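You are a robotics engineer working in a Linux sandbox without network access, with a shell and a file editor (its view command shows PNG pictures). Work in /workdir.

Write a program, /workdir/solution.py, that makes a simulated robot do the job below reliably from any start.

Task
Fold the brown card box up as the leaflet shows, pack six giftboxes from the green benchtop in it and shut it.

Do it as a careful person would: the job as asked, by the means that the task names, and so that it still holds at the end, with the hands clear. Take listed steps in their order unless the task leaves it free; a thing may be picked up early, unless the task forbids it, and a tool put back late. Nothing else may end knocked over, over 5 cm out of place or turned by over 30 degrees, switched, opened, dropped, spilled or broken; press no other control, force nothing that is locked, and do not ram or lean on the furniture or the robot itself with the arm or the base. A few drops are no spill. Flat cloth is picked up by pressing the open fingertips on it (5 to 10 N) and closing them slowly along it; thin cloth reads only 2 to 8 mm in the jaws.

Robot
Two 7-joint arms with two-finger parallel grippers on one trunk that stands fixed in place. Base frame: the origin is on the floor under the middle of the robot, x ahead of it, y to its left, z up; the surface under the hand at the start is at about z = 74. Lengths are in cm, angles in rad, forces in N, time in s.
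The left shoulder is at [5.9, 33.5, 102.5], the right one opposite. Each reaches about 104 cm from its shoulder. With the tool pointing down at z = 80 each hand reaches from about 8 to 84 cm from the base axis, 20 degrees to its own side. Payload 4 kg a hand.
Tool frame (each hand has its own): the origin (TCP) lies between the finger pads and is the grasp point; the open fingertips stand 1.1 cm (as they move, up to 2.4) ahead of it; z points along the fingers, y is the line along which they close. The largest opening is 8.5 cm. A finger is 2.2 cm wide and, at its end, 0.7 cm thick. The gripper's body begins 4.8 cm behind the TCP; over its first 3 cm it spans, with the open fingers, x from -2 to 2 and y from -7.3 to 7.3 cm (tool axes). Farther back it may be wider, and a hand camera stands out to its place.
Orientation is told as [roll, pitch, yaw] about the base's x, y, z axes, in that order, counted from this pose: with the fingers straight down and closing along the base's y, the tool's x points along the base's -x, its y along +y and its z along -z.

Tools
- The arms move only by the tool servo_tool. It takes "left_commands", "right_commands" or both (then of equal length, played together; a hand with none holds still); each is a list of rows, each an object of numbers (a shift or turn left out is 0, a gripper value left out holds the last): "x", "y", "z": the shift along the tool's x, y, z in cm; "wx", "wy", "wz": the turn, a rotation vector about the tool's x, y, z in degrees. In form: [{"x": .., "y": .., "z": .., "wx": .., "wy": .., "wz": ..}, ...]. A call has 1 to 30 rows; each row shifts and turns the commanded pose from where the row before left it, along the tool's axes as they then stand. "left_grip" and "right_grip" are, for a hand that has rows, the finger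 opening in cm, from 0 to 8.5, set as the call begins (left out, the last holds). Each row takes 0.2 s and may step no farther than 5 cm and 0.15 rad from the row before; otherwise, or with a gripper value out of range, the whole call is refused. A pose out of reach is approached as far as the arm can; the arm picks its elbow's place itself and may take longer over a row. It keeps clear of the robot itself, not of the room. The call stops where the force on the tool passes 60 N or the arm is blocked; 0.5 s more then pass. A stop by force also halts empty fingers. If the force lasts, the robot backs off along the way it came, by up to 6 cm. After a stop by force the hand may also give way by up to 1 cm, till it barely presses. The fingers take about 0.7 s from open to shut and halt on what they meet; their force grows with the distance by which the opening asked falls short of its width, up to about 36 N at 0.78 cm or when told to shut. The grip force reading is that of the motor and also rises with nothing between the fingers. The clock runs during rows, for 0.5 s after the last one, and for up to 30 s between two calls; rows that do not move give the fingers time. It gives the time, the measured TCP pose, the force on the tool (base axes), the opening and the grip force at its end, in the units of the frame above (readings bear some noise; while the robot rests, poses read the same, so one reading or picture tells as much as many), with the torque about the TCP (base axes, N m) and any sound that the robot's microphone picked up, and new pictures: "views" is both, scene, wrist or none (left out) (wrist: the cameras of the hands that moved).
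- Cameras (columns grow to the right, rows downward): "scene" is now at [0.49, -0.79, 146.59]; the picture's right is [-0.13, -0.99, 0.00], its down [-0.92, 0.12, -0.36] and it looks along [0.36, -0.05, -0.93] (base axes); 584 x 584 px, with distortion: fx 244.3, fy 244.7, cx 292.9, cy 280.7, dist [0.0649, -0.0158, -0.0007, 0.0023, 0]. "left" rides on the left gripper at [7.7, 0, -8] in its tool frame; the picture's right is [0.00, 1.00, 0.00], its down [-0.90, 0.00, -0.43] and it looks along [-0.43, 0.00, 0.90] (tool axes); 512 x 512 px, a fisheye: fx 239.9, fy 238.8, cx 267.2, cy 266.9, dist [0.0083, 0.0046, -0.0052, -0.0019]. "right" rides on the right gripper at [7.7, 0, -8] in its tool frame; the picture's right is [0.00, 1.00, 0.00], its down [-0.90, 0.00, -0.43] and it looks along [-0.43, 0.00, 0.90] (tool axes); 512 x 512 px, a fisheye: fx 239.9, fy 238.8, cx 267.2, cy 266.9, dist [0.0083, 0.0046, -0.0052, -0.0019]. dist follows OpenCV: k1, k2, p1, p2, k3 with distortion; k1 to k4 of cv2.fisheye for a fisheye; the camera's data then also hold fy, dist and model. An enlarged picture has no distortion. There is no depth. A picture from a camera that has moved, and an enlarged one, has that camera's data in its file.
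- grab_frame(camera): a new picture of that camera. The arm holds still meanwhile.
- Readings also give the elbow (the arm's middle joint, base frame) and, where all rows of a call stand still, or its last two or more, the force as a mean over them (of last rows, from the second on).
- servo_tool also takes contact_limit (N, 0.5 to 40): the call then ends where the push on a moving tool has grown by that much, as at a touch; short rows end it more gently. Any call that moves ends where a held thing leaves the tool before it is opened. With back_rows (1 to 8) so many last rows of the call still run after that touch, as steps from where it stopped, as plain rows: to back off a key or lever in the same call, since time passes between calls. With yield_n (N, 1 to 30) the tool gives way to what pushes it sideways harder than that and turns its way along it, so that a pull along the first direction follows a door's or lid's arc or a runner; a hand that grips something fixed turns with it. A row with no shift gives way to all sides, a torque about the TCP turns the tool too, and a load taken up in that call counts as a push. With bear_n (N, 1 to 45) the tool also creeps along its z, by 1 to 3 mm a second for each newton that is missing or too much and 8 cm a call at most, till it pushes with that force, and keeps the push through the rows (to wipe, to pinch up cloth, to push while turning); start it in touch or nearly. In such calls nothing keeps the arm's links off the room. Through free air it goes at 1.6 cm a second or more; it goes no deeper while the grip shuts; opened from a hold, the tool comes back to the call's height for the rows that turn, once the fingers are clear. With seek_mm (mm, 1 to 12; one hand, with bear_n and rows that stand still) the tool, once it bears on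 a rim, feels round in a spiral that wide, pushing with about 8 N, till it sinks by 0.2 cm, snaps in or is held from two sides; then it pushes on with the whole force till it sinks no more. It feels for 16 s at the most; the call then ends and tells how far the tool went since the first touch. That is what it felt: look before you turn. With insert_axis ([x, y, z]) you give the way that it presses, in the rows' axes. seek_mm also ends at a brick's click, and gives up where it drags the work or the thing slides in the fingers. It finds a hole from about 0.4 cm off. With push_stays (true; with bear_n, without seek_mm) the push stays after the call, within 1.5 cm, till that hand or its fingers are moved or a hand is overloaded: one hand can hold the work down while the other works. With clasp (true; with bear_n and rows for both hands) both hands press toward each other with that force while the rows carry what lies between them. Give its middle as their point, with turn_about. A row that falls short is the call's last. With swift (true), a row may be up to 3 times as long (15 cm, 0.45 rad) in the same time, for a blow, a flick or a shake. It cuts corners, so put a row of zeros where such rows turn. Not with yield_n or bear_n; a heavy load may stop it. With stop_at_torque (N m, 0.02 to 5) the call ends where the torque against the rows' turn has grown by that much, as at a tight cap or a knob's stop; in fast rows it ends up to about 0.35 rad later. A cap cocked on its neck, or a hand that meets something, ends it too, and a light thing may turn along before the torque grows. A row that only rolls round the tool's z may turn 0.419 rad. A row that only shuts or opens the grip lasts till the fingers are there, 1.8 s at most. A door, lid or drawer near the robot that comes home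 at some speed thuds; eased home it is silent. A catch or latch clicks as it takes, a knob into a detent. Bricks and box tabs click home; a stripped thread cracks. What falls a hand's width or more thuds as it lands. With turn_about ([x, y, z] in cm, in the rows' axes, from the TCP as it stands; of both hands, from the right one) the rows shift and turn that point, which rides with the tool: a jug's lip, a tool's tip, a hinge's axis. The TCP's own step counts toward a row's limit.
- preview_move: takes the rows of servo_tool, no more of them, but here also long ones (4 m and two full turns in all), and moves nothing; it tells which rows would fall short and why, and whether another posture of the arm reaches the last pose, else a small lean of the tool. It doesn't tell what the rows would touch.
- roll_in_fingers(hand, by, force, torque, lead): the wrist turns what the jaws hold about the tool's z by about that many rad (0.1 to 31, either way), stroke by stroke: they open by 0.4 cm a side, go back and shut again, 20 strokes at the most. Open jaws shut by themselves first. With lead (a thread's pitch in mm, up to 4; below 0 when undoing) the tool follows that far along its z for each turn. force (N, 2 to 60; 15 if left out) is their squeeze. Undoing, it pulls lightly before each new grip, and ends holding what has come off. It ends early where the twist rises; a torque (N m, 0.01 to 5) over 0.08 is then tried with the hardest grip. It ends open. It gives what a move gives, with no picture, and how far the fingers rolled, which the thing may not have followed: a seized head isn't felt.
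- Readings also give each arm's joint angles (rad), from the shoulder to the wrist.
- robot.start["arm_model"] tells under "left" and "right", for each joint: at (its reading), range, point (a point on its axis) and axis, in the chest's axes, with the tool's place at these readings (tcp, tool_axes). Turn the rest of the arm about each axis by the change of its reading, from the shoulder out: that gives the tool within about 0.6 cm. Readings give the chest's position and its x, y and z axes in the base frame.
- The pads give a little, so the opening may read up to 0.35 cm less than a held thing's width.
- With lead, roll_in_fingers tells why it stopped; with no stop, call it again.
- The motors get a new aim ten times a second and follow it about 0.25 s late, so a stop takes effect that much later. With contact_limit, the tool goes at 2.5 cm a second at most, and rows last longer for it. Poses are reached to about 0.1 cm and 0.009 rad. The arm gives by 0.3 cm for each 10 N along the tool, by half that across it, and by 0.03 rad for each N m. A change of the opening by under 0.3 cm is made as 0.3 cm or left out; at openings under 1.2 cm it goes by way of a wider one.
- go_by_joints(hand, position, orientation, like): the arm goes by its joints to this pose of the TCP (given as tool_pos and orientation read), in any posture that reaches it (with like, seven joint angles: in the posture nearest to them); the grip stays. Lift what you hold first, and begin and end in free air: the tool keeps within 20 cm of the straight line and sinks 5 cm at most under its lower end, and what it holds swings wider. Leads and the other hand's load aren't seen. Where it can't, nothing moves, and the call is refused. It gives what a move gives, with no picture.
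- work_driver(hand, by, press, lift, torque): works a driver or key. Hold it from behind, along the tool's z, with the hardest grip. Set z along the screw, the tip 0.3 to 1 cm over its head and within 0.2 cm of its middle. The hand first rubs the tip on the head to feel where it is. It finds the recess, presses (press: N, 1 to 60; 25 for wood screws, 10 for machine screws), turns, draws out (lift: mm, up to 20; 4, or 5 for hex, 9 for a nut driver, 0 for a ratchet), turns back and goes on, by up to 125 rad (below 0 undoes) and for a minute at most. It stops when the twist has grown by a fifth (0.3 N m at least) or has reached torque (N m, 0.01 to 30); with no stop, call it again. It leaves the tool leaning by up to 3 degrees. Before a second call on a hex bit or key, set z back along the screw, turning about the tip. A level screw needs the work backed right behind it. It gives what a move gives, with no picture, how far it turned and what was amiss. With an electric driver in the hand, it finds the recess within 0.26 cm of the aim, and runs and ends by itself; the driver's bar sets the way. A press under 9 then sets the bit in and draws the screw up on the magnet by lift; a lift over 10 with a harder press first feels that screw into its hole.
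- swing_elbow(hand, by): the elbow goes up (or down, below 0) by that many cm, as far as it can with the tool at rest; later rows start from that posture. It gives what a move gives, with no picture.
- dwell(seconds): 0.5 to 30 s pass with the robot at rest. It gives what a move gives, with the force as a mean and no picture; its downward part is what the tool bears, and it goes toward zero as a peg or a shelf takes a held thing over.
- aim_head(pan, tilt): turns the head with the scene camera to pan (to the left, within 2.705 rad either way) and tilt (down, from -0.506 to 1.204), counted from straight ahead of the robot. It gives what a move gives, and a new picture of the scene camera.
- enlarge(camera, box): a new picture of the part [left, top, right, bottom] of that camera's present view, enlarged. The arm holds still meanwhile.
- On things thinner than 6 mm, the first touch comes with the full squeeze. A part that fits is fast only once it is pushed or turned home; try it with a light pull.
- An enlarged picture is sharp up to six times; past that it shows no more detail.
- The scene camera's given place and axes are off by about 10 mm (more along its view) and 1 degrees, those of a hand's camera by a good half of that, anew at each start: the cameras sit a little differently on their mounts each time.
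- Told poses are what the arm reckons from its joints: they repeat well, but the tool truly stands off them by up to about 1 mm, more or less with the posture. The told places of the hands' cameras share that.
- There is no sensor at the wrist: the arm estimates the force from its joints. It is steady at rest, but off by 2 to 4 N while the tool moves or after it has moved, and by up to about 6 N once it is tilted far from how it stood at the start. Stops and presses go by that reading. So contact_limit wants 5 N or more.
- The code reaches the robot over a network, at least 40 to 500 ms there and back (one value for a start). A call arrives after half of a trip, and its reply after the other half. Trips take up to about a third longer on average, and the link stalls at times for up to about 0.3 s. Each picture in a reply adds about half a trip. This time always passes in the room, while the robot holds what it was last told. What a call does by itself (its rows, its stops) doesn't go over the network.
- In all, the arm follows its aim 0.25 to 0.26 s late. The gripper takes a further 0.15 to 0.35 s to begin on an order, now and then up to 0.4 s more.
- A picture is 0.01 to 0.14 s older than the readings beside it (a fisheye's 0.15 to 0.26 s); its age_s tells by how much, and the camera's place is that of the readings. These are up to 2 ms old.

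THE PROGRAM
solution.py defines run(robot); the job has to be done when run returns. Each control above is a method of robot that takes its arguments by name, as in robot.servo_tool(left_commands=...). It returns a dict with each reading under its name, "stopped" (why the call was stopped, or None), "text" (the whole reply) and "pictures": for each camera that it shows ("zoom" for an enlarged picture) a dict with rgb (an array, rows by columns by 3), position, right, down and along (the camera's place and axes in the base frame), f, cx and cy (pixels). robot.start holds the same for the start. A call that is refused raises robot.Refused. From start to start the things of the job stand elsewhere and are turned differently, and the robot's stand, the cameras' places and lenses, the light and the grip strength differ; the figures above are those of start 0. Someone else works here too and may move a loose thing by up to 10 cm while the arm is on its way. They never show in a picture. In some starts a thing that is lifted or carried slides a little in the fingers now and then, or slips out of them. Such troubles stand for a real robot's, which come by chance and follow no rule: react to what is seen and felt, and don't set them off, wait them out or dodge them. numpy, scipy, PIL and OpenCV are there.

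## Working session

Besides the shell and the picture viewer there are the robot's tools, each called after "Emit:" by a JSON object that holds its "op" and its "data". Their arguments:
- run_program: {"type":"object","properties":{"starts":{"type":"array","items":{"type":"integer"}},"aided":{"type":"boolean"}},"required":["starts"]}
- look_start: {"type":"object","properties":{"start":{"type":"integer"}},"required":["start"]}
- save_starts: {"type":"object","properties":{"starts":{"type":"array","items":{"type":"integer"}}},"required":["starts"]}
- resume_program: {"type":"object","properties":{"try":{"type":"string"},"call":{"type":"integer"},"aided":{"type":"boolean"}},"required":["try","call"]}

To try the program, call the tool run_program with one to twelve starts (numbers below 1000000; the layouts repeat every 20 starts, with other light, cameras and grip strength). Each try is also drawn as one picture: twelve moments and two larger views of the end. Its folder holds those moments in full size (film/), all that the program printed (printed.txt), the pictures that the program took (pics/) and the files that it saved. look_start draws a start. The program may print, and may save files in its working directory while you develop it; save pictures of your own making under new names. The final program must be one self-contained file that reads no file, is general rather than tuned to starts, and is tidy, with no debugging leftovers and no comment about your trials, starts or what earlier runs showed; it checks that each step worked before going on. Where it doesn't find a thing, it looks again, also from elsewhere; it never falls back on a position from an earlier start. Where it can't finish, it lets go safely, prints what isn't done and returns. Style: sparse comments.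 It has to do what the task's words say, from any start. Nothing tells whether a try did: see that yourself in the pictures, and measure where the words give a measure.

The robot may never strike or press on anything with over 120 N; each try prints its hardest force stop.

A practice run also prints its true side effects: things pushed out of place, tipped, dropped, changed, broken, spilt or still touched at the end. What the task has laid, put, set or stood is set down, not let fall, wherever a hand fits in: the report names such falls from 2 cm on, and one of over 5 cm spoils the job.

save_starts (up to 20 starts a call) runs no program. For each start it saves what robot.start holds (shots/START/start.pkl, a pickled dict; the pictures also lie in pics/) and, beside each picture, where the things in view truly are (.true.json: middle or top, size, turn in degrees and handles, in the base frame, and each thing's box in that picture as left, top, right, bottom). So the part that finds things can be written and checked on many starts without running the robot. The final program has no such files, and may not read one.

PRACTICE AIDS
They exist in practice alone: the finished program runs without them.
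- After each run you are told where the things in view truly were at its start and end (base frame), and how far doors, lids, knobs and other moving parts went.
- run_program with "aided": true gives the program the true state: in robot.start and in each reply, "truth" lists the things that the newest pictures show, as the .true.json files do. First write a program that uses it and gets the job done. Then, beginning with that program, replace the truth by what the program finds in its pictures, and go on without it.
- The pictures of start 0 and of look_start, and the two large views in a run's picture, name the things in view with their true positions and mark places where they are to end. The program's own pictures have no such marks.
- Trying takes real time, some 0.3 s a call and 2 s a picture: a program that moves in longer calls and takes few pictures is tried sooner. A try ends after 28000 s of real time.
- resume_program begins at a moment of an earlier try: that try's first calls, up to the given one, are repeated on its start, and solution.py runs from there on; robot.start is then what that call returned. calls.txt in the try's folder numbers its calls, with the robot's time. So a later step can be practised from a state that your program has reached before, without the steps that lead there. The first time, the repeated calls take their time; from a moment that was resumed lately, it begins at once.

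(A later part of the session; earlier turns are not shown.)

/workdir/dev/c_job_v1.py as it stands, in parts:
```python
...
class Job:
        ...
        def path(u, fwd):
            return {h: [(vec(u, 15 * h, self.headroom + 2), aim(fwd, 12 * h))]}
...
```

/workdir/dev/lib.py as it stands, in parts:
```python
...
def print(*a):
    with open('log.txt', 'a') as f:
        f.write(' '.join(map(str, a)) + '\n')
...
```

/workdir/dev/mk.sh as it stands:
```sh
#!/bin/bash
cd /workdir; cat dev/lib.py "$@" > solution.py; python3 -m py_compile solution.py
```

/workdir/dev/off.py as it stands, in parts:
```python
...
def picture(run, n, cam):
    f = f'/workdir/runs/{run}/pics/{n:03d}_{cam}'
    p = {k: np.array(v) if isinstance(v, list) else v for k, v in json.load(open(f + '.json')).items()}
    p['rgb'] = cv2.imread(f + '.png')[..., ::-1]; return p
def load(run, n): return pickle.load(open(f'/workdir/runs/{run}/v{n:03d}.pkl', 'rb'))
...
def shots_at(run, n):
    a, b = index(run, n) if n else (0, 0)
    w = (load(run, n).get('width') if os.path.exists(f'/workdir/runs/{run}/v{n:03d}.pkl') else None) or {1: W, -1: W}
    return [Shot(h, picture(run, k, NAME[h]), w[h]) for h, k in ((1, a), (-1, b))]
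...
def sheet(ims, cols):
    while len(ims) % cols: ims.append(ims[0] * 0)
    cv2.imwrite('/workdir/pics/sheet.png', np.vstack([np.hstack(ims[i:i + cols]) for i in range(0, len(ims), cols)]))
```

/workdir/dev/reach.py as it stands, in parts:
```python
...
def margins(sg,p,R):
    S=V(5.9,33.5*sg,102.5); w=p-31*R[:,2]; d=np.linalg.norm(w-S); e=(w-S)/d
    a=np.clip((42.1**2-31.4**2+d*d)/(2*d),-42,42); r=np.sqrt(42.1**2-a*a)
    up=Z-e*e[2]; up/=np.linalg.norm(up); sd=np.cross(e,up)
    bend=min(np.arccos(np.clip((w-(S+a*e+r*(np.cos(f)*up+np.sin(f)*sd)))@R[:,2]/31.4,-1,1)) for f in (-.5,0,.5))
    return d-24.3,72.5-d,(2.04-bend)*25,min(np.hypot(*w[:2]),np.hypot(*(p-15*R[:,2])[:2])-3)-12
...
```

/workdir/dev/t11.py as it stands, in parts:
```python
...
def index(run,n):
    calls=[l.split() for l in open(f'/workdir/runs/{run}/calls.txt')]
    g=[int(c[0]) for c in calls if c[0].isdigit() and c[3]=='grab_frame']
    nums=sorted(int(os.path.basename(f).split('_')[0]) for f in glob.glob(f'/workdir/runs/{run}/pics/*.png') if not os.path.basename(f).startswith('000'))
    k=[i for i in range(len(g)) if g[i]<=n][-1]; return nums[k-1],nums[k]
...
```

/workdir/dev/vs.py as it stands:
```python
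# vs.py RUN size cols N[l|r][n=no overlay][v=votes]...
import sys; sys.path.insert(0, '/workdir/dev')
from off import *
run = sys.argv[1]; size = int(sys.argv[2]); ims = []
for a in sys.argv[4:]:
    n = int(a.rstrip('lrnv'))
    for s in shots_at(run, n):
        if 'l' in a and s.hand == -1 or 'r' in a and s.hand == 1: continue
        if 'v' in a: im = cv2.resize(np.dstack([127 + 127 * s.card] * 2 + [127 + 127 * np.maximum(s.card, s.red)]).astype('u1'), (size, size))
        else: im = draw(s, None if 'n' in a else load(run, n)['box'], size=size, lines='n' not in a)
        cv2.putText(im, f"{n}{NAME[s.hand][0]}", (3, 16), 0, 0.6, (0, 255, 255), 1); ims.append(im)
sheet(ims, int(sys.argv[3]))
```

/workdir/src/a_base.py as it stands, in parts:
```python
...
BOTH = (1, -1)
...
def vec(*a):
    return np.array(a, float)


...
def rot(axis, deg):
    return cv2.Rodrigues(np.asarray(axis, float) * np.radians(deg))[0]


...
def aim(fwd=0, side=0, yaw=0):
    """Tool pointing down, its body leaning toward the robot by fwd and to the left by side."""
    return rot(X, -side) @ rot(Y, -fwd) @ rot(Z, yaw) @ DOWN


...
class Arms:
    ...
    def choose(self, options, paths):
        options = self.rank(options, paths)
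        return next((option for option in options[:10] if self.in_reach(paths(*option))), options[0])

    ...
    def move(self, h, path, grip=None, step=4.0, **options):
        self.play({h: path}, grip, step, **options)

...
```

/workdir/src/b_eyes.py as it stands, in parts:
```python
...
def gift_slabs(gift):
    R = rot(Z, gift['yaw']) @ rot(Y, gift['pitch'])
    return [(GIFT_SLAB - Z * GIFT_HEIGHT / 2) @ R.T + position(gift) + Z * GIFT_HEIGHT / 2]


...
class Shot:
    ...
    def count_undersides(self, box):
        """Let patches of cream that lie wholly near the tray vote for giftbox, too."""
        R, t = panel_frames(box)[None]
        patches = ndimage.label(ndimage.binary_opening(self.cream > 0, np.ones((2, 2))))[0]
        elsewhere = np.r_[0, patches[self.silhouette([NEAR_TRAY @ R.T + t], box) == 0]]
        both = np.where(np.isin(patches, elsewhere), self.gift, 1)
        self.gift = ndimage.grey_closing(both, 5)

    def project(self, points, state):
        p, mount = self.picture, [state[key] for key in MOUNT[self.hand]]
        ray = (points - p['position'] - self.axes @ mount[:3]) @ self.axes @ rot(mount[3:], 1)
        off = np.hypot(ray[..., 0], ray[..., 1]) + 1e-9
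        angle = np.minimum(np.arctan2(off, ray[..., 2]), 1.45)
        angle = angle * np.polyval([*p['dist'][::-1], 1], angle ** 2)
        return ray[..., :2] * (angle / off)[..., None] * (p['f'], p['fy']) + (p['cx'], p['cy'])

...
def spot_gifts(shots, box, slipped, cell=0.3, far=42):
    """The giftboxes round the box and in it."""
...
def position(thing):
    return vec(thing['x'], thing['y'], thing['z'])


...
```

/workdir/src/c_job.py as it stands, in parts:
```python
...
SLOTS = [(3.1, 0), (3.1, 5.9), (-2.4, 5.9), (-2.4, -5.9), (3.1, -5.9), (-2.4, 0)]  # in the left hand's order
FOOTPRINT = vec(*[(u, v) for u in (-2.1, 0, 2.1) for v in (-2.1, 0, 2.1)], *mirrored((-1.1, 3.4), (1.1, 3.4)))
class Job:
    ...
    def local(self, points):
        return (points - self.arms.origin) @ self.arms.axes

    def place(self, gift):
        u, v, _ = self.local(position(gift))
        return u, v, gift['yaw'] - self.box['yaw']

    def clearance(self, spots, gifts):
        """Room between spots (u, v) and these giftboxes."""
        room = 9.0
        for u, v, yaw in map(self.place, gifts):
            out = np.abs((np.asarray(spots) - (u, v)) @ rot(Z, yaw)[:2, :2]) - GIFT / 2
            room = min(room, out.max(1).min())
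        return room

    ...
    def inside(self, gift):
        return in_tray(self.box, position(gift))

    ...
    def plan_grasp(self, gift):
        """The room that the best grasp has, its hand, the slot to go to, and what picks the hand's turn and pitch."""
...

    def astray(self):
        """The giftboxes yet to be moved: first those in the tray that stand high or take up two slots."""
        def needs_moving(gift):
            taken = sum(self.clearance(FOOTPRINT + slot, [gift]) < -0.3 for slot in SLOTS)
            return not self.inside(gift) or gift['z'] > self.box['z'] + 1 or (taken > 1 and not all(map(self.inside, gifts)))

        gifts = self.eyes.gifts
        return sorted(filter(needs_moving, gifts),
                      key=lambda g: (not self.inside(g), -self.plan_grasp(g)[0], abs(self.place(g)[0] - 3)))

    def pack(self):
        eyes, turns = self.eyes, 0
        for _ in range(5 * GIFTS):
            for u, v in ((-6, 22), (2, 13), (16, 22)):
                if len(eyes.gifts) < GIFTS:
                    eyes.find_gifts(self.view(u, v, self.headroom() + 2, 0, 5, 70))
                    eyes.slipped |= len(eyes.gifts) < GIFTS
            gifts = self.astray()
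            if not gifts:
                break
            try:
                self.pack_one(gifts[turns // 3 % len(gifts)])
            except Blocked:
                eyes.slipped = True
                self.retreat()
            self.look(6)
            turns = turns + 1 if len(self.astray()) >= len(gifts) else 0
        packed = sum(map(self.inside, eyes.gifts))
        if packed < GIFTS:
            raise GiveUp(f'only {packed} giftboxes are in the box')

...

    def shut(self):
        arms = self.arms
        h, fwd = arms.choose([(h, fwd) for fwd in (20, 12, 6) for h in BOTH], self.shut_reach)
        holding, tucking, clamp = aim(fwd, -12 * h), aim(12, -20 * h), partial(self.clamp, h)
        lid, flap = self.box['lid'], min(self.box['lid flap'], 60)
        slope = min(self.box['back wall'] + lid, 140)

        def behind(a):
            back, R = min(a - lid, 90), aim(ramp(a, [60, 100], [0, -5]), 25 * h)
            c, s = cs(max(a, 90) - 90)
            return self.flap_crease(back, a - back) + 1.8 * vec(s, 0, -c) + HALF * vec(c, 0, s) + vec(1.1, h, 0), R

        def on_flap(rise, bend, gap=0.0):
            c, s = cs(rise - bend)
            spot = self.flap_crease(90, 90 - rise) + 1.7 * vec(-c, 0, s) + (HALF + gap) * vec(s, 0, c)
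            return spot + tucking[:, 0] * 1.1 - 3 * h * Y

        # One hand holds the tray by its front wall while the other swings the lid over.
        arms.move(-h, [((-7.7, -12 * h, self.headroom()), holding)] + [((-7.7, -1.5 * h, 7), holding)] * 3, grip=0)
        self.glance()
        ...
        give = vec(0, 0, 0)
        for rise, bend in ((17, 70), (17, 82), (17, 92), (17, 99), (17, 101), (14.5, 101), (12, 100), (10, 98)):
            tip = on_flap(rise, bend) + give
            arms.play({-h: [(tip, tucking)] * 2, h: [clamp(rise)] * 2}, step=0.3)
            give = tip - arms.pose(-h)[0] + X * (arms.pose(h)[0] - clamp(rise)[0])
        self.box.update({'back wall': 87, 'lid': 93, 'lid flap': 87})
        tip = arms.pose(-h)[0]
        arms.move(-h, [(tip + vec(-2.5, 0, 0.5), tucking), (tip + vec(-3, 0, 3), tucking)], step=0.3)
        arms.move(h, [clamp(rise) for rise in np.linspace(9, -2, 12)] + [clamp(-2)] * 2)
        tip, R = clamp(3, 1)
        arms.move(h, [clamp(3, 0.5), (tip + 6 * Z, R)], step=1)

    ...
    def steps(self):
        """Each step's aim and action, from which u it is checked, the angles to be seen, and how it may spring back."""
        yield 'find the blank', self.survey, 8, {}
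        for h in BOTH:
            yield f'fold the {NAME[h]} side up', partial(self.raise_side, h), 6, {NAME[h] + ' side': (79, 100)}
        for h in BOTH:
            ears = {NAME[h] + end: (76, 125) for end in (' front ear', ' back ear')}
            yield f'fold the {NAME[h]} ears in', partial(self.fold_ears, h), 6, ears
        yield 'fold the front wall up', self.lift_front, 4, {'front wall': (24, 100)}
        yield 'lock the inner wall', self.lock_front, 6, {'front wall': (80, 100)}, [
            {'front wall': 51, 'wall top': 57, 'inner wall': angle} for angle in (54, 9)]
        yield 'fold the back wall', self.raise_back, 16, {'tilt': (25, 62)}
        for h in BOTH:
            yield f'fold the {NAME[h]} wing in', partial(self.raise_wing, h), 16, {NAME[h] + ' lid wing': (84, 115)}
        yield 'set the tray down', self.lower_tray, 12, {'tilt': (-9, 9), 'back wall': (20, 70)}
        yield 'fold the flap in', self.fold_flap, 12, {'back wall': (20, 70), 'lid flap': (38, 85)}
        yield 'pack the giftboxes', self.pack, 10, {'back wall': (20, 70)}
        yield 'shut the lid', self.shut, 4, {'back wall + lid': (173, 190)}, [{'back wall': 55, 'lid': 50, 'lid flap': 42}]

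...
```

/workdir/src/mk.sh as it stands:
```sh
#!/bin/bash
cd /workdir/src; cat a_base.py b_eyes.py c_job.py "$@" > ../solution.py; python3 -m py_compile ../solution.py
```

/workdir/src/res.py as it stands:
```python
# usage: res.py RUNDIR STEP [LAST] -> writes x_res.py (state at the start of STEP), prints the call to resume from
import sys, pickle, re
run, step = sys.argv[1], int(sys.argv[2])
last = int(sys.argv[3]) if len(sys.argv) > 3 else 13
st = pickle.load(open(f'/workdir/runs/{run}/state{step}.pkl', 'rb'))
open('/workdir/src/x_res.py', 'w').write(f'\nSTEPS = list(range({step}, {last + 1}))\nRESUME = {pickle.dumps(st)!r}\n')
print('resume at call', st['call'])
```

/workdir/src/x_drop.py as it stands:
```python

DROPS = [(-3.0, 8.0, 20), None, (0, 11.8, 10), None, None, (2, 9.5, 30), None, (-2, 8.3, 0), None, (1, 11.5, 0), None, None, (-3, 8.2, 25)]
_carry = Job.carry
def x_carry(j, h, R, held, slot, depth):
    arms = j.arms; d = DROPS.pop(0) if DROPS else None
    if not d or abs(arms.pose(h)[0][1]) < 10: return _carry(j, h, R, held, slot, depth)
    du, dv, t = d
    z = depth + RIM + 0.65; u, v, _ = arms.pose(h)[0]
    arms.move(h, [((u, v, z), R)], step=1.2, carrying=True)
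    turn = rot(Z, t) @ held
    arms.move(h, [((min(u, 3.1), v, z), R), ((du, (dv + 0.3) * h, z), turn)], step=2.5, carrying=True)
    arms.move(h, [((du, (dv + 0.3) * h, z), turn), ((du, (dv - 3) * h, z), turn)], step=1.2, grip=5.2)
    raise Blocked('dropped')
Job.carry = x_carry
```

```bash
cd /workdir; tail -8 runs/056_start1/log.txt | cut -c1-200; grep "shut" runs/056_start1/moves.txt | cut -c1-200 | tail -22; python3 dev/vs.py 056_start1 450 3 345l 352l 359l $(grep -o "^.\[[0-9]*\] look" runs/056_start1/log.txt | tail -2 | tr -dc '0-9\n' | head -1)n 407ln; grep -h DONE runs/05[24]_*/log.txt
```

```text
 [376] look sh0.94 err(0.0 -0.1)+0.4   
 [379] look sh0.94 err(-0.0 -0.1)+0.3 back wall=38 | S:90/90 EB:87/88 B:?/-0/48 W:94/95 
-- step 13 at call 379
   shut (-1.0 20.0) room 7.2 rank 0 
 [383] glance sh0.96 err(-0.0 -0.1)+0.3   
 [407] look sh0.98 err(0.1 -0.0)-0.1 back wall=86(86) lid=87(88) | S:90/90 EB:89/89 B:86/88/? W:93/94 
 [407] gifts seen 0 known 0 true 6
!DONE 407 calls 477s S:90/90 EF:90/90 EB:89/89 F:89/94/85 B:86/88/89 W:93/94
[381] shut:1170 l (-7.73 1.50 6.99) d(0.0 -0.0 0.0) F(2 2 2) w0.00 s10 q(63 32 33) 
[384] shut:1172 l (-7.75 1.41 4.80) d(0.0 0.1 0.0) F(2 1 4) w0.00 s9 q(69 29 27) 
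[385] shut:1173 l (-7.74 1.41 3.96) d(-0.2 0.1 -0.9) F(-0 5 22) w0.00 s8 q(73 29 21) 
[386] shut:1176 r (23.58 -0.83 8.60) d(0.0 -0.2 -0.1) F(1 -0 1) w0.00 s65 q(42 69 150) 
[388] shut:1177 r (-1.87 -0.89 9.66) d(0.0 -0.1 -0.1) F(2 0 2) w0.00 s56 q(40 47 130) 
[389] shut:1181 l (-7.58 2.91 11.24) d(-0.1 0.0 -0.0) F(-2 2 2) w0.00 s10 q(58 19 44) 
[390] shut:1183 l (-8.13 2.95 7.51) d(0.1 -0.0 0.0) F(-1 0 3) w0.00 s5 q(81 13 20) 
[391] shut:1186 r (6.52 3.16 11.23) d(0.0 -0.2 -0.1) F(1 0 0) w0.00 s37 q(13 89 56) 
[392] shut:1187 r (4.77 3.02 5.24) d(-0.0 -0.0 -0.1) F(1 2 1) w8.52 s38 q(16 77 55) 
[393] shut:1188 r (3.40 3.10 4.94) d(0.0 -0.1 0.0) F(-0 2 2) w8.52 s36 q(17 71 54) 
[394] shut:1194 l (-7.87 2.83 6.45) d(0.1 0.1 -0.0) F(-0 1 4) w0.00 s4 q(91 11 10) | r (3.50 3.05 4.88) d(-0.0 -0.0 0.1) F(1 1 -0) w8.52 s36 q(17 71 54) 
[395] shut:1194 l (-7.51 2.96 6.18) d(0.2 0.1 0.0) F(-5 -0 4) w0.00 s4 q(94 11 8) | r (3.58 3.05 4.90) d(-0.1 -0.0 0.1) F(3 1 -1) w8.52 s36 q(17 71 54) 
[396] shut:1194 l (-7.16 2.97 6.12) d(0.3 0.0 -0.0) F(-5 1 5) w0.00 s4 q(95 10 8) | r (3.70 3.05 4.90) d(-0.2 -0.1 0.1) F(4 1 -1) w8.52 s36 q(17 71 54) 
[397] shut:1194 l (-6.85 2.95 5.95) d(0.4 -0.0 0.1) F(-7 3 4) w0.00 s4 q(96 10 7) | r (3.75 3.01 4.89) d(-0.3 -0.0 0.1) F(5 0 -2) w8.52 s37 q(17 71 54) 
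[398] shut:1194 l (-6.66 2.88 6.01) d(0.5 0.0 0.1) F(-8 4 4) w0.00 s4 q(95 10 9) | r (3.81 2.97 4.89) d(-0.4 0.0 0.1) F(6 0 -2) w8.52 s37 q(17 71 54) 
[399] shut:1194 l (-6.70 2.89 5.57) d(0.5 0.0 -0.0) F(-8 2 5) w0.00 s5 q(101 11 3) | r (3.71 3.02 4.75) d(-0.3 -0.0 0.1) F(8 -0 -2) w8.52 s36 q(18 67 53) 
[400] shut:1194 l (-6.74 2.94 4.88) d(0.5 0.0 -0.0) F(-7 0 4) w0.00 s7 q(107 13 -3) | r (3.66 3.09 4.65) d(-0.4 -0.1 -0.0) F(8 1 -0) w8.52 s35 q(19 63 52) 
[401] shut:1194 l (-6.80 2.98 4.36) d(0.5 -0.0 0.1) F(-6 2 6) w0.00 s8 q(109 14 -6) | r (3.63 3.07 4.52) d(-0.4 -0.1 -0.0) F(7 1 -1) w8.55 s34 q(19 60 51) 
[402] shut:1198 l (-9.76 2.93 7.33) d(-0.0 0.0 0.0) F(0 0 -1) w0.00 s6 q(84 14 14) 
[403] shut:1199 r (3.03 3.20 4.54) d(0.0 -0.2 -0.9) F(0 -1 18) w8.64 s30 q(24 46 47) 
[404] shut:1201 r (4.19 3.07 10.01) d(-0.1 -0.1 -0.0) F(-0 1 -1) w8.52 s32 q(19 58 50) 
!DONE 350 calls 1078s S:90/90 EF:90/90 EB:89/89 F:89/94/85 B:87/96/84 W:95/96
!DONE 344 calls 1053s S:90/90 EF:90/90 EB:89/89 F:89/90/89 B:87/96/84 W:94/95
!DONE 344 calls 1190s S:90/90 EF:90/90 EB:89/89 F:89/90/89 B:87/96/84 W:93/95
!DONE 372 calls 1146s S:90/90 EF:90/90 EB:89/89 F:89/94/85 B:87/95/84 W:93/94
!DONE 378 calls 1028s S:90/90 EF:90/90 EB:89/89 F:89/94/85 B:87/95/84 W:93/93
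!DONE 371 calls 1058s S:90/90 EF:90/90 EB:89/89 F:89/93/86 B:87/95/85 W:92/95
!DONE 374 calls 1038s S:90/90 EF:90/90 EB:89/89 F:89/94/85 B:87/95/84 W:95/94
!DONE 398 calls 1210s S:90/90 EF:90/90 EB:89/89 F:89/91/88 B:87/95/84 W:93/92
!DONE 385 calls 1171s S:90/90 EF:90/90 EB:89/89 F:89/91/88 B:87/95/84 W:93/93
```

View /workdir/pics/sheet.png

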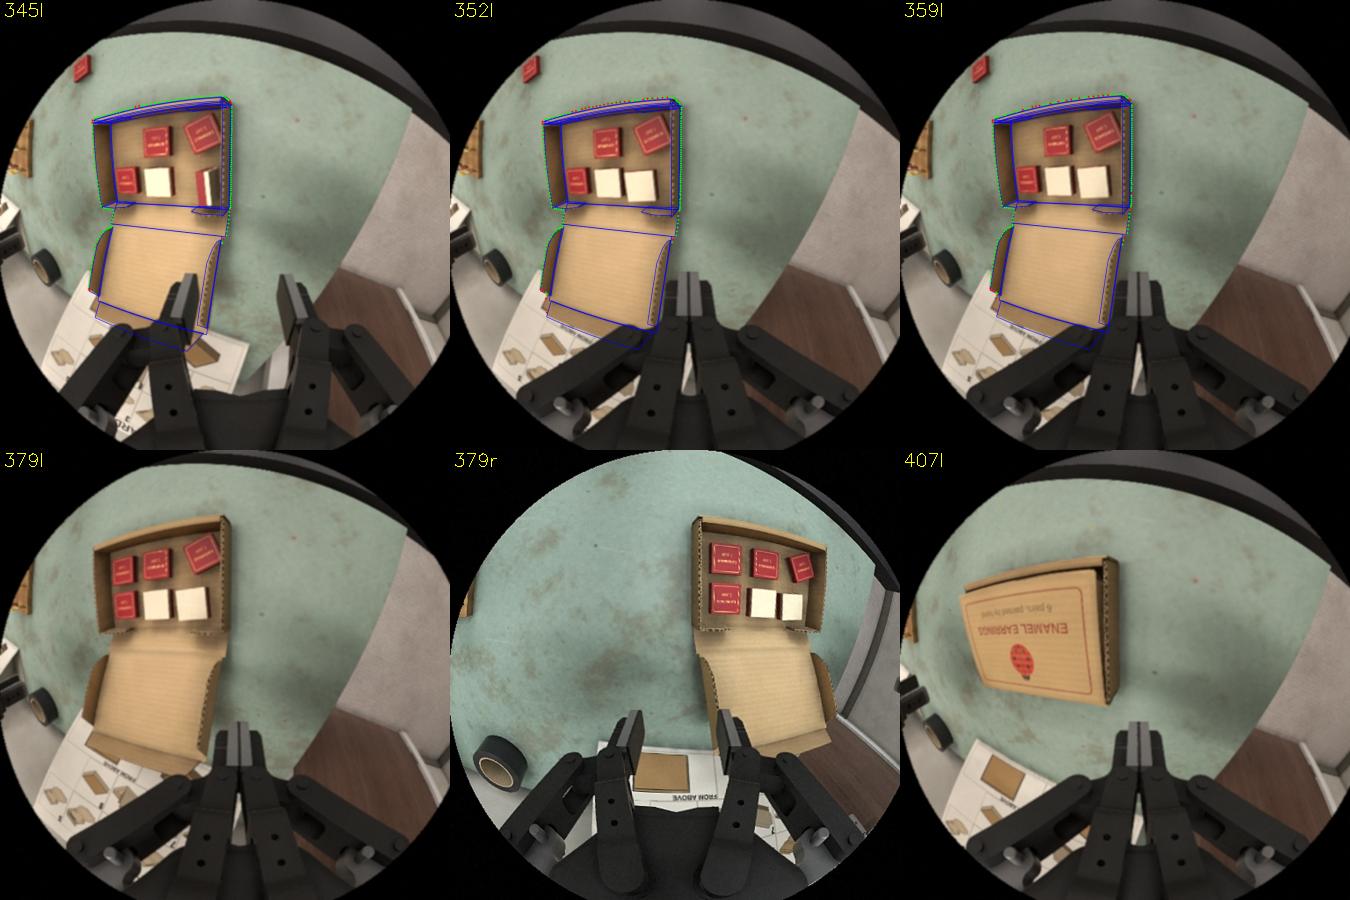

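```bash
cd /workdir; grep -h "lid=" runs/05[24]_*/log.txt | cut -c1-90; python3 - <<'E'
p='/workdir/src/c_job.py'; s=open(p).read()
a=s.index('    def astray'); b=s.index('    def pack(self)')
s=s[:a]+'''    def astray(self):
        """The giftboxes yet to be moved; first those in the tray that are in the way of the lid or of another."""
        def needs_moving(gift):
            rim = self.local(gift_slabs(gift)[0].reshape(-1, 3))
            slots = sum(self.clearance(FOOTPRINT + slot, [gift]) < -0.3 for slot in SLOTS)
            return (np.abs(rim - (0.7, 0, 0)) > (5.9, 9.1, 2.5)).any() or slots > 1 and not all(map(self.inside, gifts))

        gifts = self.eyes.gifts
        return sorted(filter(needs_moving, gifts),
                      key=lambda g: (not self.inside(g), -self.plan_grasp(g)[0], abs(self.place(g)[0] - 3)))

'''+s[b:]
s=s.replace("(173, 190)","(176, 190)")
open(p,'w').write(s)
E
sed -i 's/^DROPS = .*/DROPS = [(-3.0, 8.0, 20), None, None, None, (0, 8.4, 20), None, None, (-2, 8.3, 0), None, None, None, (2, 8.6, 35)]/' src/x_drop.py
python3 src/res.py 054_start16 12 13; src/mk.sh dbg.py x_res.py x_drop.py
```

```text
 [323] look sh0.98 err(0.0 0.1)+0.2 back wall=37 lid=2 | S:90/90 EF:90/90 EB:88/87 W:96/97
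 [350] look sh0.98 err(0.1 0.1)+0.2 back wall=86 lid=92 | S:90/90 EF:90/90 EB:89/89 W:95/9
 [344] look sh0.98 err(0.2 0.1)-0.3 back wall=88 lid=90 | S:90/90 EF:90/90 EB:89/89 W:94/9
 [332] look sh0.99 err(0.0 -0.0)+0.1 back wall=36 lid=2 | S:90/90 EF:90/90 EB:88/88 W:95/9
 [337] look sh0.98 err(0.0 -0.1)+0.1 back wall=36 lid=2 | S:90/90 EF:90/90 EB:88/88 W:95/9
 [342] look sh0.98 err(0.0 -0.0)+0.0 back wall=36 lid=3 | S:90/90 EF:90/90 EB:88/88 W:95/9
 [347] look sh0.99 err(0.0 -0.0)+0.0 back wall=35 lid=2 | S:90/90 EF:90/90 EB:88/88 W:95/9
 [344] look sh0.97 err(0.1 0.0)-0.5 back wall=86 lid=92 | S:90/90 EF:90/90 EB:89/89 W:93/9
 [372] look sh0.98 err(0.1 -0.1)+0.7 back wall=87 lid=91 | S:90/90 EF:90/90 EB:89/89 W:93/
 [378] look sh0.98 err(0.0 -0.1)+0.0 back wall=86 lid=93(95) | S:90/90 EF:90/? EB:89/89 B:
 [371] look sh0.97 err(-0.1 0.1)-0.2 back wall=84 lid=94(95) | S:90/90 EF:90/? EB:89/89 B:
 [374] look sh0.98 err(0.1 0.0)-0.4 back wall=87 lid=91(95) | S:90/90 EF:90/? EB:89/89 B:?
 [398] look sh0.98 err(0.2 -0.1)+0.2 back wall=88 lid=91 | S:90/90 EF:90/90 EB:89/89 W:93/
 [385] look sh0.98 err(0.1 -0.0)-0.2 back wall=87 lid=91(95) | S:90/90 EF:90/? EB:89/89 B:
resume at call 234
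```

```bash
cd /workdir; python3 - <<'E'
p='/workdir/src/c_job.py'; s=open(p).read()
s=s.replace("(176, 190)","(175, 190)")
s=s.replace("""    def shut(self):
        arms = self.arms
        h, fwd = arms.choose([(h, fwd) for fwd in (20, 12, 6) for h in BOTH], self.shut_reach)
        holding, tucking, clamp = aim(fwd, -12 * h), aim(12, -20 * h), partial(self.clamp, h)
""","""    def tuck_flap(self, h, fwd):
        arms, holding, tucking, clamp = self.arms, aim(fwd, -12 * h), aim(12, -20 * h), partial(self.clamp, h)
""")
s=s.replace("""        arms.move(h, [clamp(rise) for rise in np.linspace(9, -2, 12)] + [clamp(-2)] * 2)
""","""
    def shut(self):
        arms = self.arms
        h, fwd = arms.choose([(h, fwd) for fwd in (20, 12, 6) for h in BOTH], self.shut_reach)
        clamp = partial(self.clamp, h)
        if self.box['back wall'] + self.box['lid'] < 165:
            self.tuck_flap(h, fwd)
        else:
            tip, R = clamp(12, 1.2)
            arms.move(h, [(tip + 6 * Z, R)] * 3 + [(tip, R)], grip=8.5, step=2)
        arms.move(h, [clamp(rise) for rise in np.linspace(9, -2, 12)] + [clamp(-2)] * 2)
""")
open(p,'w').write(s)
E
src/mk.sh dbg.py x_res.py x_drop.py
```

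```text
(no output)
```

Emit:
{"op": "resume_program", "data": {"try": "054_start16", "call": 234, "aided": true}}

```text
start 16: the program ran to its end; ended at 964 s after 295 calls; force stops 0; side effects: giftbox was let fall 4 cm into its place; giftbox was let fall 3 cm into its place; picture: runs/057_start16/film.png
truly, at the start (base frame, cm): brown card box middle [38.1, 6.0, 74.1], turned -101.0 degrees; giftbox middle [28.3, -11.8, 74.8], turned -94.0 degrees; brown card box inside top [38.3, 5.9, 74.3], turned -101.0 degrees; giftbox middle [46.2, -16.3, 74.8], turned -72.0 degrees; giftbox middle [26.5, 32.0, 74.8], turned -82.0 degrees; giftbox middle [34.8, 29.2, 74.8], turned -80.0 degrees; giftbox middle [37.0, -14.2, 74.8], turned -82.0 degrees; giftbox middle [40.4, 35.7, 74.8], turned -106.0 degrees; brown card box right back ear middle [44.8, -7.6, 74.1], turned to 0.0 degrees (shut 90.0, open 0.0); brown card box right lid wing middle [53.7, -8.3, 74.1], turned to 0.0 degrees (shut 90.0, open 0.0); brown card box left side middle [40.3, 17.9, 74.1], turned to 0.0 degrees (shut 90.0, open 0.0); brown card box left back ear middle [49.2, 16.2, 74.1], turned to 0.0 degrees (shut 90.0, open 0.0); brown card box right side middle [35.9, -5.9, 74.1], turned to 0.0 degrees (shut 90.0, open 0.0); brown card box back wall middle [47.1, 4.3, 74.1], turned to -0.0 degrees (shut 90.0, open 0.0); brown card box left front ear middle [31.2, 19.5, 74.1], turned to 0.0 degrees (shut 90.0, open 0.0); brown card box lid middle [55.5, 2.7, 74.1], turned to 0.0 degrees (shut 90.0, open 0.0)
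truly, at the end (base frame, cm): brown card box middle [43.3, 13.2, 74.1], turned -101.0 degrees; giftbox middle [39.2, 7.5, 75.1], turned -84.0 degrees; brown card box inside top [43.4, 13.2, 74.3], turned -101.0 degrees; giftbox middle [46.2, 12.5, 75.1], turned -99.0 degrees; giftbox middle [40.9, 13.8, 75.1], turned -101.0 degrees; giftbox middle [45.1, 6.9, 75.1], turned -102.0 degrees; giftbox middle [46.6, 16.9, 75.1], turned 85.0 degrees; giftbox middle [42.5, 19.3, 75.1], turned -101.0 degrees; brown card box left lid wing middle [59.5, 19.8, 82.1], turned to 94.0 degrees (shut 90.0, open 0.0); brown card box right lid wing middle [55.8, 1.0, 82.1], turned to 94.3 degrees (shut 90.0, open 0.0); brown card box left back ear middle [51.7, 19.7, 76.1], turned to 86.1 degrees (shut 90.0, open 0.0); brown card box left side middle [45.2, 23.2, 76.1], turned to 89.5 degrees (shut 90.0, open 0.0); brown card box right back ear middle [48.5, 4.1, 76.1], turned to 88.6 degrees (shut 90.0, open 0.0); brown card box right side middle [41.3, 3.2, 76.1], turned to 90.0 degrees (shut 90.0, open 0.0); brown card box lid middle [58.4, 10.2, 80.8], turned to -0.4 degrees (shut 90.0, open 0.0); brown card box lid flap middle [63.5, 9.2, 86.5], turned to 48.7 degrees (shut 90.0, open 0.0)
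truly, parts that move: brown card box right back ear turns from 90 (shut) to 0 (open) degrees: 0 at the start, -44.3 to 153.6 on the way, 88.6 at the end; brown card box right lid wing turns from 90 (shut) to 0 (open) degrees: 0 at the start, 0 to 158.8 on the way, 94.3 at the end; brown card box left side turns from 90 (shut) to 0 (open) degrees: 0 at the start, 0 to 148.6 on the way, 89.5 at the end; brown card box left back ear turns from 90 (shut) to 0 (open) degrees: 0 at the start, -37.5 to 149.8 on the way, 86.1 at the end; brown card box right side turns from 90 (shut) to 0 (open) degrees: 0 at the start, 0 to 150.3 on the way, 90 at the end; brown card box back wall turns from 90 (shut) to 0 (open) degrees: -0 at the start, -0.6 to 43.2 on the way, 39.2 at the end; brown card box left front ear turns from 90 (shut) to 0 (open) degrees: 0 at the start, -37.5 to 153.3 on the way, 89.5 at the end; brown card box lid turns from 90 (shut) to 0 (open) degrees: 0 at the start, -0.4 to 1.3 on the way, -0.4 at the end
```

```bash
cd /workdir; grep "^!\| gift (\|gifts seen\|MOVED" runs/057_start16/log.txt | cut -c1-120 | grep -v "as much as" | head -70
```

```text
   [234] gift (3 -20 17) p0 z0.0 room 0.5 slot (-2.4, 0)
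!RETREAT ['pack:1132', 'pack_one:1082', 'x_carry:1405'] dropped
!  [250] gift (-3 -7 18) p0 z0.2 room -0.4 slot (-2.4, 0)
 [257] look sh0.99 MOVED(0.9 1.3)-0 err(0.0 -0.1)+0.2   
!  [257] gift (-3 -7 18) p0 z0.2 room -0.4 slot (-2.4, 0)
 [264] look sh0.99 MOVED(0.6 1.1)-0 err(0.0 -0.1)-0.1   
   [264] gift (-4 28 84) p0 z0.0 room 0.5 slot (3.1, 0)
!  [281] gift (-3 -7 18) p0 z0.2 room -0.3 slot (-2.4, 0)
 [288] look sh0.99 MOVED(0.4 0.6)-0 err(0.0 -0.2)-0.2   
!  [288] gift (-3 -7 18) p0 z0.2 room -0.4 slot (-2.4, 0)
 [295] look sh0.99 MOVED(0.5 0.8)-0 err(0.0 -0.1)-0.4   
!  [295] gift (-3 -7 18) p0 z0.2 room -0.3 slot (-2.4, 0)
 [302] look sh0.99 MOVED(0.4 0.6)-0 err(0.0 -0.1)+0.5   
   [302] gift (10 -25 28) p0 z0.0 room 0.5 slot (-2.4, 0)
![306] gifts seen 6 known 6 true 6 1.3@(-3 -6 206)
!  [319] gift (-3 -7 18) p0 z0.2 room -0.3 slot (3.1, -5.9)
 [326] look sh0.99 MOVED(0.7 0.4)+0 err(-0.0 -0.2)+0.6   
!  [326] gift (-3 -7 18) p0 z0.2 room -0.3 slot (3.1, -5.9)
 [333] look sh0.99 MOVED(0.8 0.4)+0 err(0.0 -0.2)-0.3   
!  [333] gift (-3 -7 17) p0 z0.2 room -0.2 slot (3.1, -5.9)
   [340] gift (-10 -25 8) p0 z0.0 room 0.5 slot (3.1, -5.9)
![344] gifts seen 6 known 6 true 6 1.5@(-3 -5 115)
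!  [357] gift (-3 -7 18) p0 z0.2 room -0.2 slot (-2.4, -5.9)
!  [364] gift (-3 -7 18) p0 z0.2 room -0.1 slot (-2.4, -5.9)
!  [371] gift (-3 -7 18) p0 z0.2 room -0.1 slot (-2.4, -5.9)
   [378] gift (-11 16 20) p0 z0.0 room 0.5 slot (3.1, 5.9)
!RETREAT ['pack:1132', 'pack_one:1082', 'x_carry:1405'] dropped
![394] gifts seen 7 known 7 true 6 2.4@(1 9 58)
!  [394] gift (1 9 58) p0 z0.0 room -0.8 slot (-2.4, 5.9)
 [401] look sh0.99 MOVED(-0.6 -0.4)+1 err(0.0 -0.2)-0.1   
![401] gifts seen 7 known 7 true 6 1.5@(1 8 4)
!  [401] gift (1 7 310) p90 z1.5 room 0.4 slot (3.1, 5.9)
!  [408] gift (2 4 17) p0 z0.2 room -0.0 slot (3.1, 5.9)
!  [415] gift (2 4 16) p0 z0.2 room 0.0 slot (3.1, 5.9)
 [419] gifts seen 4 known 5 true 6
!RETREAT ['pack:1132', 'pack_one:1072'] the giftbox has moved
!  [423] gift (2 4 16) p0 z0.2 room 0.0 slot (3.1, 5.9)
!RETREAT ['pack:1132', 'pack_one:1076'] stopped in row 8 (left hand): the force on the tool changed 
!  [433] gift (2 4 16) p0 z0.2 room -0.2 slot (3.1, 5.9)
!  [440] gift (-3 -7 18) p0 z0.2 room -0.2 slot (-2.4, -5.9)
!  [447] gift (-3 -7 18) p0 z0.2 room -0.1 slot (-2.4, -5.9)
   [454] gift (-20 17 18) p0 z0.0 room 0.5 slot (-2.4, 5.9)
!  [471] gift (-3 -7 17) p0 z0.2 room -0.1 slot (-2.4, -5.9)
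!  [478] gift (-3 -6 18) p0 z0.2 room -0.1 slot (-2.4, -5.9)
 [485] gifts seen 4 known 4 true 6
 [488] gifts seen 4 known 4 true 6
!  [491] gift (-3 -6 17) p0 z0.2 room -0.1 slot (-2.4, -5.9)
 [498] gifts seen 4 known 4 true 6
 [501] gifts seen 4 known 4 true 6
 [504] gifts seen 5 known 5 true 6
 [507] gifts seen 4 known 5 true 6
!  [507] gift (-3 -6 16) p0 z0.2 room 0.1 slot (-2.4, -5.9)
![511] gifts seen 3 known 4 true 6 2.1@(-1 4 341)
!RETREAT ['pack:1132', 'pack_one:1072'] the giftbox has moved
 [515] gifts seen 4 known 4 true 6
 [518] gifts seen 4 known 4 true 6
!  [521] gift (-3 -6 16) p0 z0.2 room -0.0 slot (-2.4, -5.9)
 [528] gifts seen 4 known 4 true 6
!CRASH ['ensure:1237', 'pack:1140'] GiveUp('only 4 giftboxes are in the box')
```

```bash
cd /workdir; cat > dev/t13.py <<'E'
# t13.py RUN size cols N... : gift spotting with the slip flag, overlay
import sys; sys.path.insert(0,'/workdir/dev')
from off import *
run=sys.argv[1]; ims=[]
for a in sys.argv[4:]:
    n=int(a.rstrip('vq')); v=load(run,n); box=v['box']; sh=shots_at(run,n); [s.count_undersides(box) for s in sh]
    gs=spot_gifts(sh,box,True); loc=lambda p:((p-position(box))@rot(Z,box['yaw'])).round(1)
    print(n,' '.join(f"({loc(position(g))[0]} {loc(position(g))[1]} y{(g['yaw']-box['yaw'])%180:.0f} p{g['pitch']} z{g['z']-box['z']:.1f})" for g in gs))
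    print('  true',' '.join(f"({loc(vec(*t['centre']))[0]} {loc(vec(*t['centre']))[1]} t{t['tilt']})" for t in v['gifts']))
    if 'q' in a: continue
    for q in sh:
        im=np.ascontiguousarray(q.picture['rgb'][...,::-1]) if 'v' not in a else np.dstack([127+127*q.gift]*3).astype('u1')
        for g in gs:
            for r in gift_slabs(g)[0]: cv2.polylines(im,[np.round(16*q.project(r,box)).astype('i4')],True,(255,0,0),1,cv2.LINE_AA,4)
        c=np.clip(q.project(position(box),box),110,402).astype(int)
        ims.append(cv2.resize(im[c[1]-110:c[1]+110,c[0]-110:c[0]+110],(int(sys.argv[2]),)*2,interpolation=cv2.INTER_CUBIC))
if ims: sheet(ims,int(sys.argv[3]))
E
python3 dev/t13.py 057_start16 330 4 394 401 485 485v
```

```text
394 (-3.0 -6.7 y18 p0 z0.2) (-2.5 0.2 y2 p0 z0.2) (3.0 -0.0 y2 p0 z0.2) (3.1 -5.7 y2 p0 z0.2) (-20.3 17.0 y18 p0 z0.0) (1.0 6.6 y116 p90 z1.5) (1.5 9.1 y58 p0 z0.0)
  true (-3.0 -6.6 t0) (3.0 0.1 t0) (-2.5 0.3 t0) (3.0 -5.8 t0) (0.9 6.9 t90) (-19.9 17.1 t0)
401 (3.0 0.1 y4 p0 z0.2) (-2.4 0.4 y2 p0 z0.2) (-3.0 -6.7 y17 p0 z0.2) (3.1 -5.7 y1 p0 z0.2) (-19.4 17.8 y17 p0 z0.0) (0.9 6.8 y130 p90 z1.5) (1.1 8.2 y4 p0 z0.2)
  true (-3.1 -6.6 t0) (2.9 0.1 t0) (-2.5 0.3 t0) (3.1 -5.8 t0) (0.8 6.7 t90) (-19.1 17.8 t0)
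485 (-2.9 -6.3 y19 p0 z0.2) (3.1 -5.7 y1 p0 z0.2) (-2.4 0.1 y1 p0 z0.2) (3.1 -0.2 y2 p0 z0.2)
  true (-3.0 -6.4 t0) (3.0 -0.0 t0) (-2.5 0.2 t0) (3.0 -5.7 t0) (2.5 4.3 t180) (-2.0 6.0 t0)
485 (-2.9 -6.3 y19 p0 z0.2) (3.1 -5.7 y1 p0 z0.2) (-2.4 0.1 y1 p0 z0.2) (3.1 -0.2 y2 p0 z0.2)
  true (-3.0 -6.4 t0) (3.0 -0.0 t0) (-2.5 0.2 t0) (3.0 -5.7 t0) (2.5 4.3 t180) (-2.0 6.0 t0)
```

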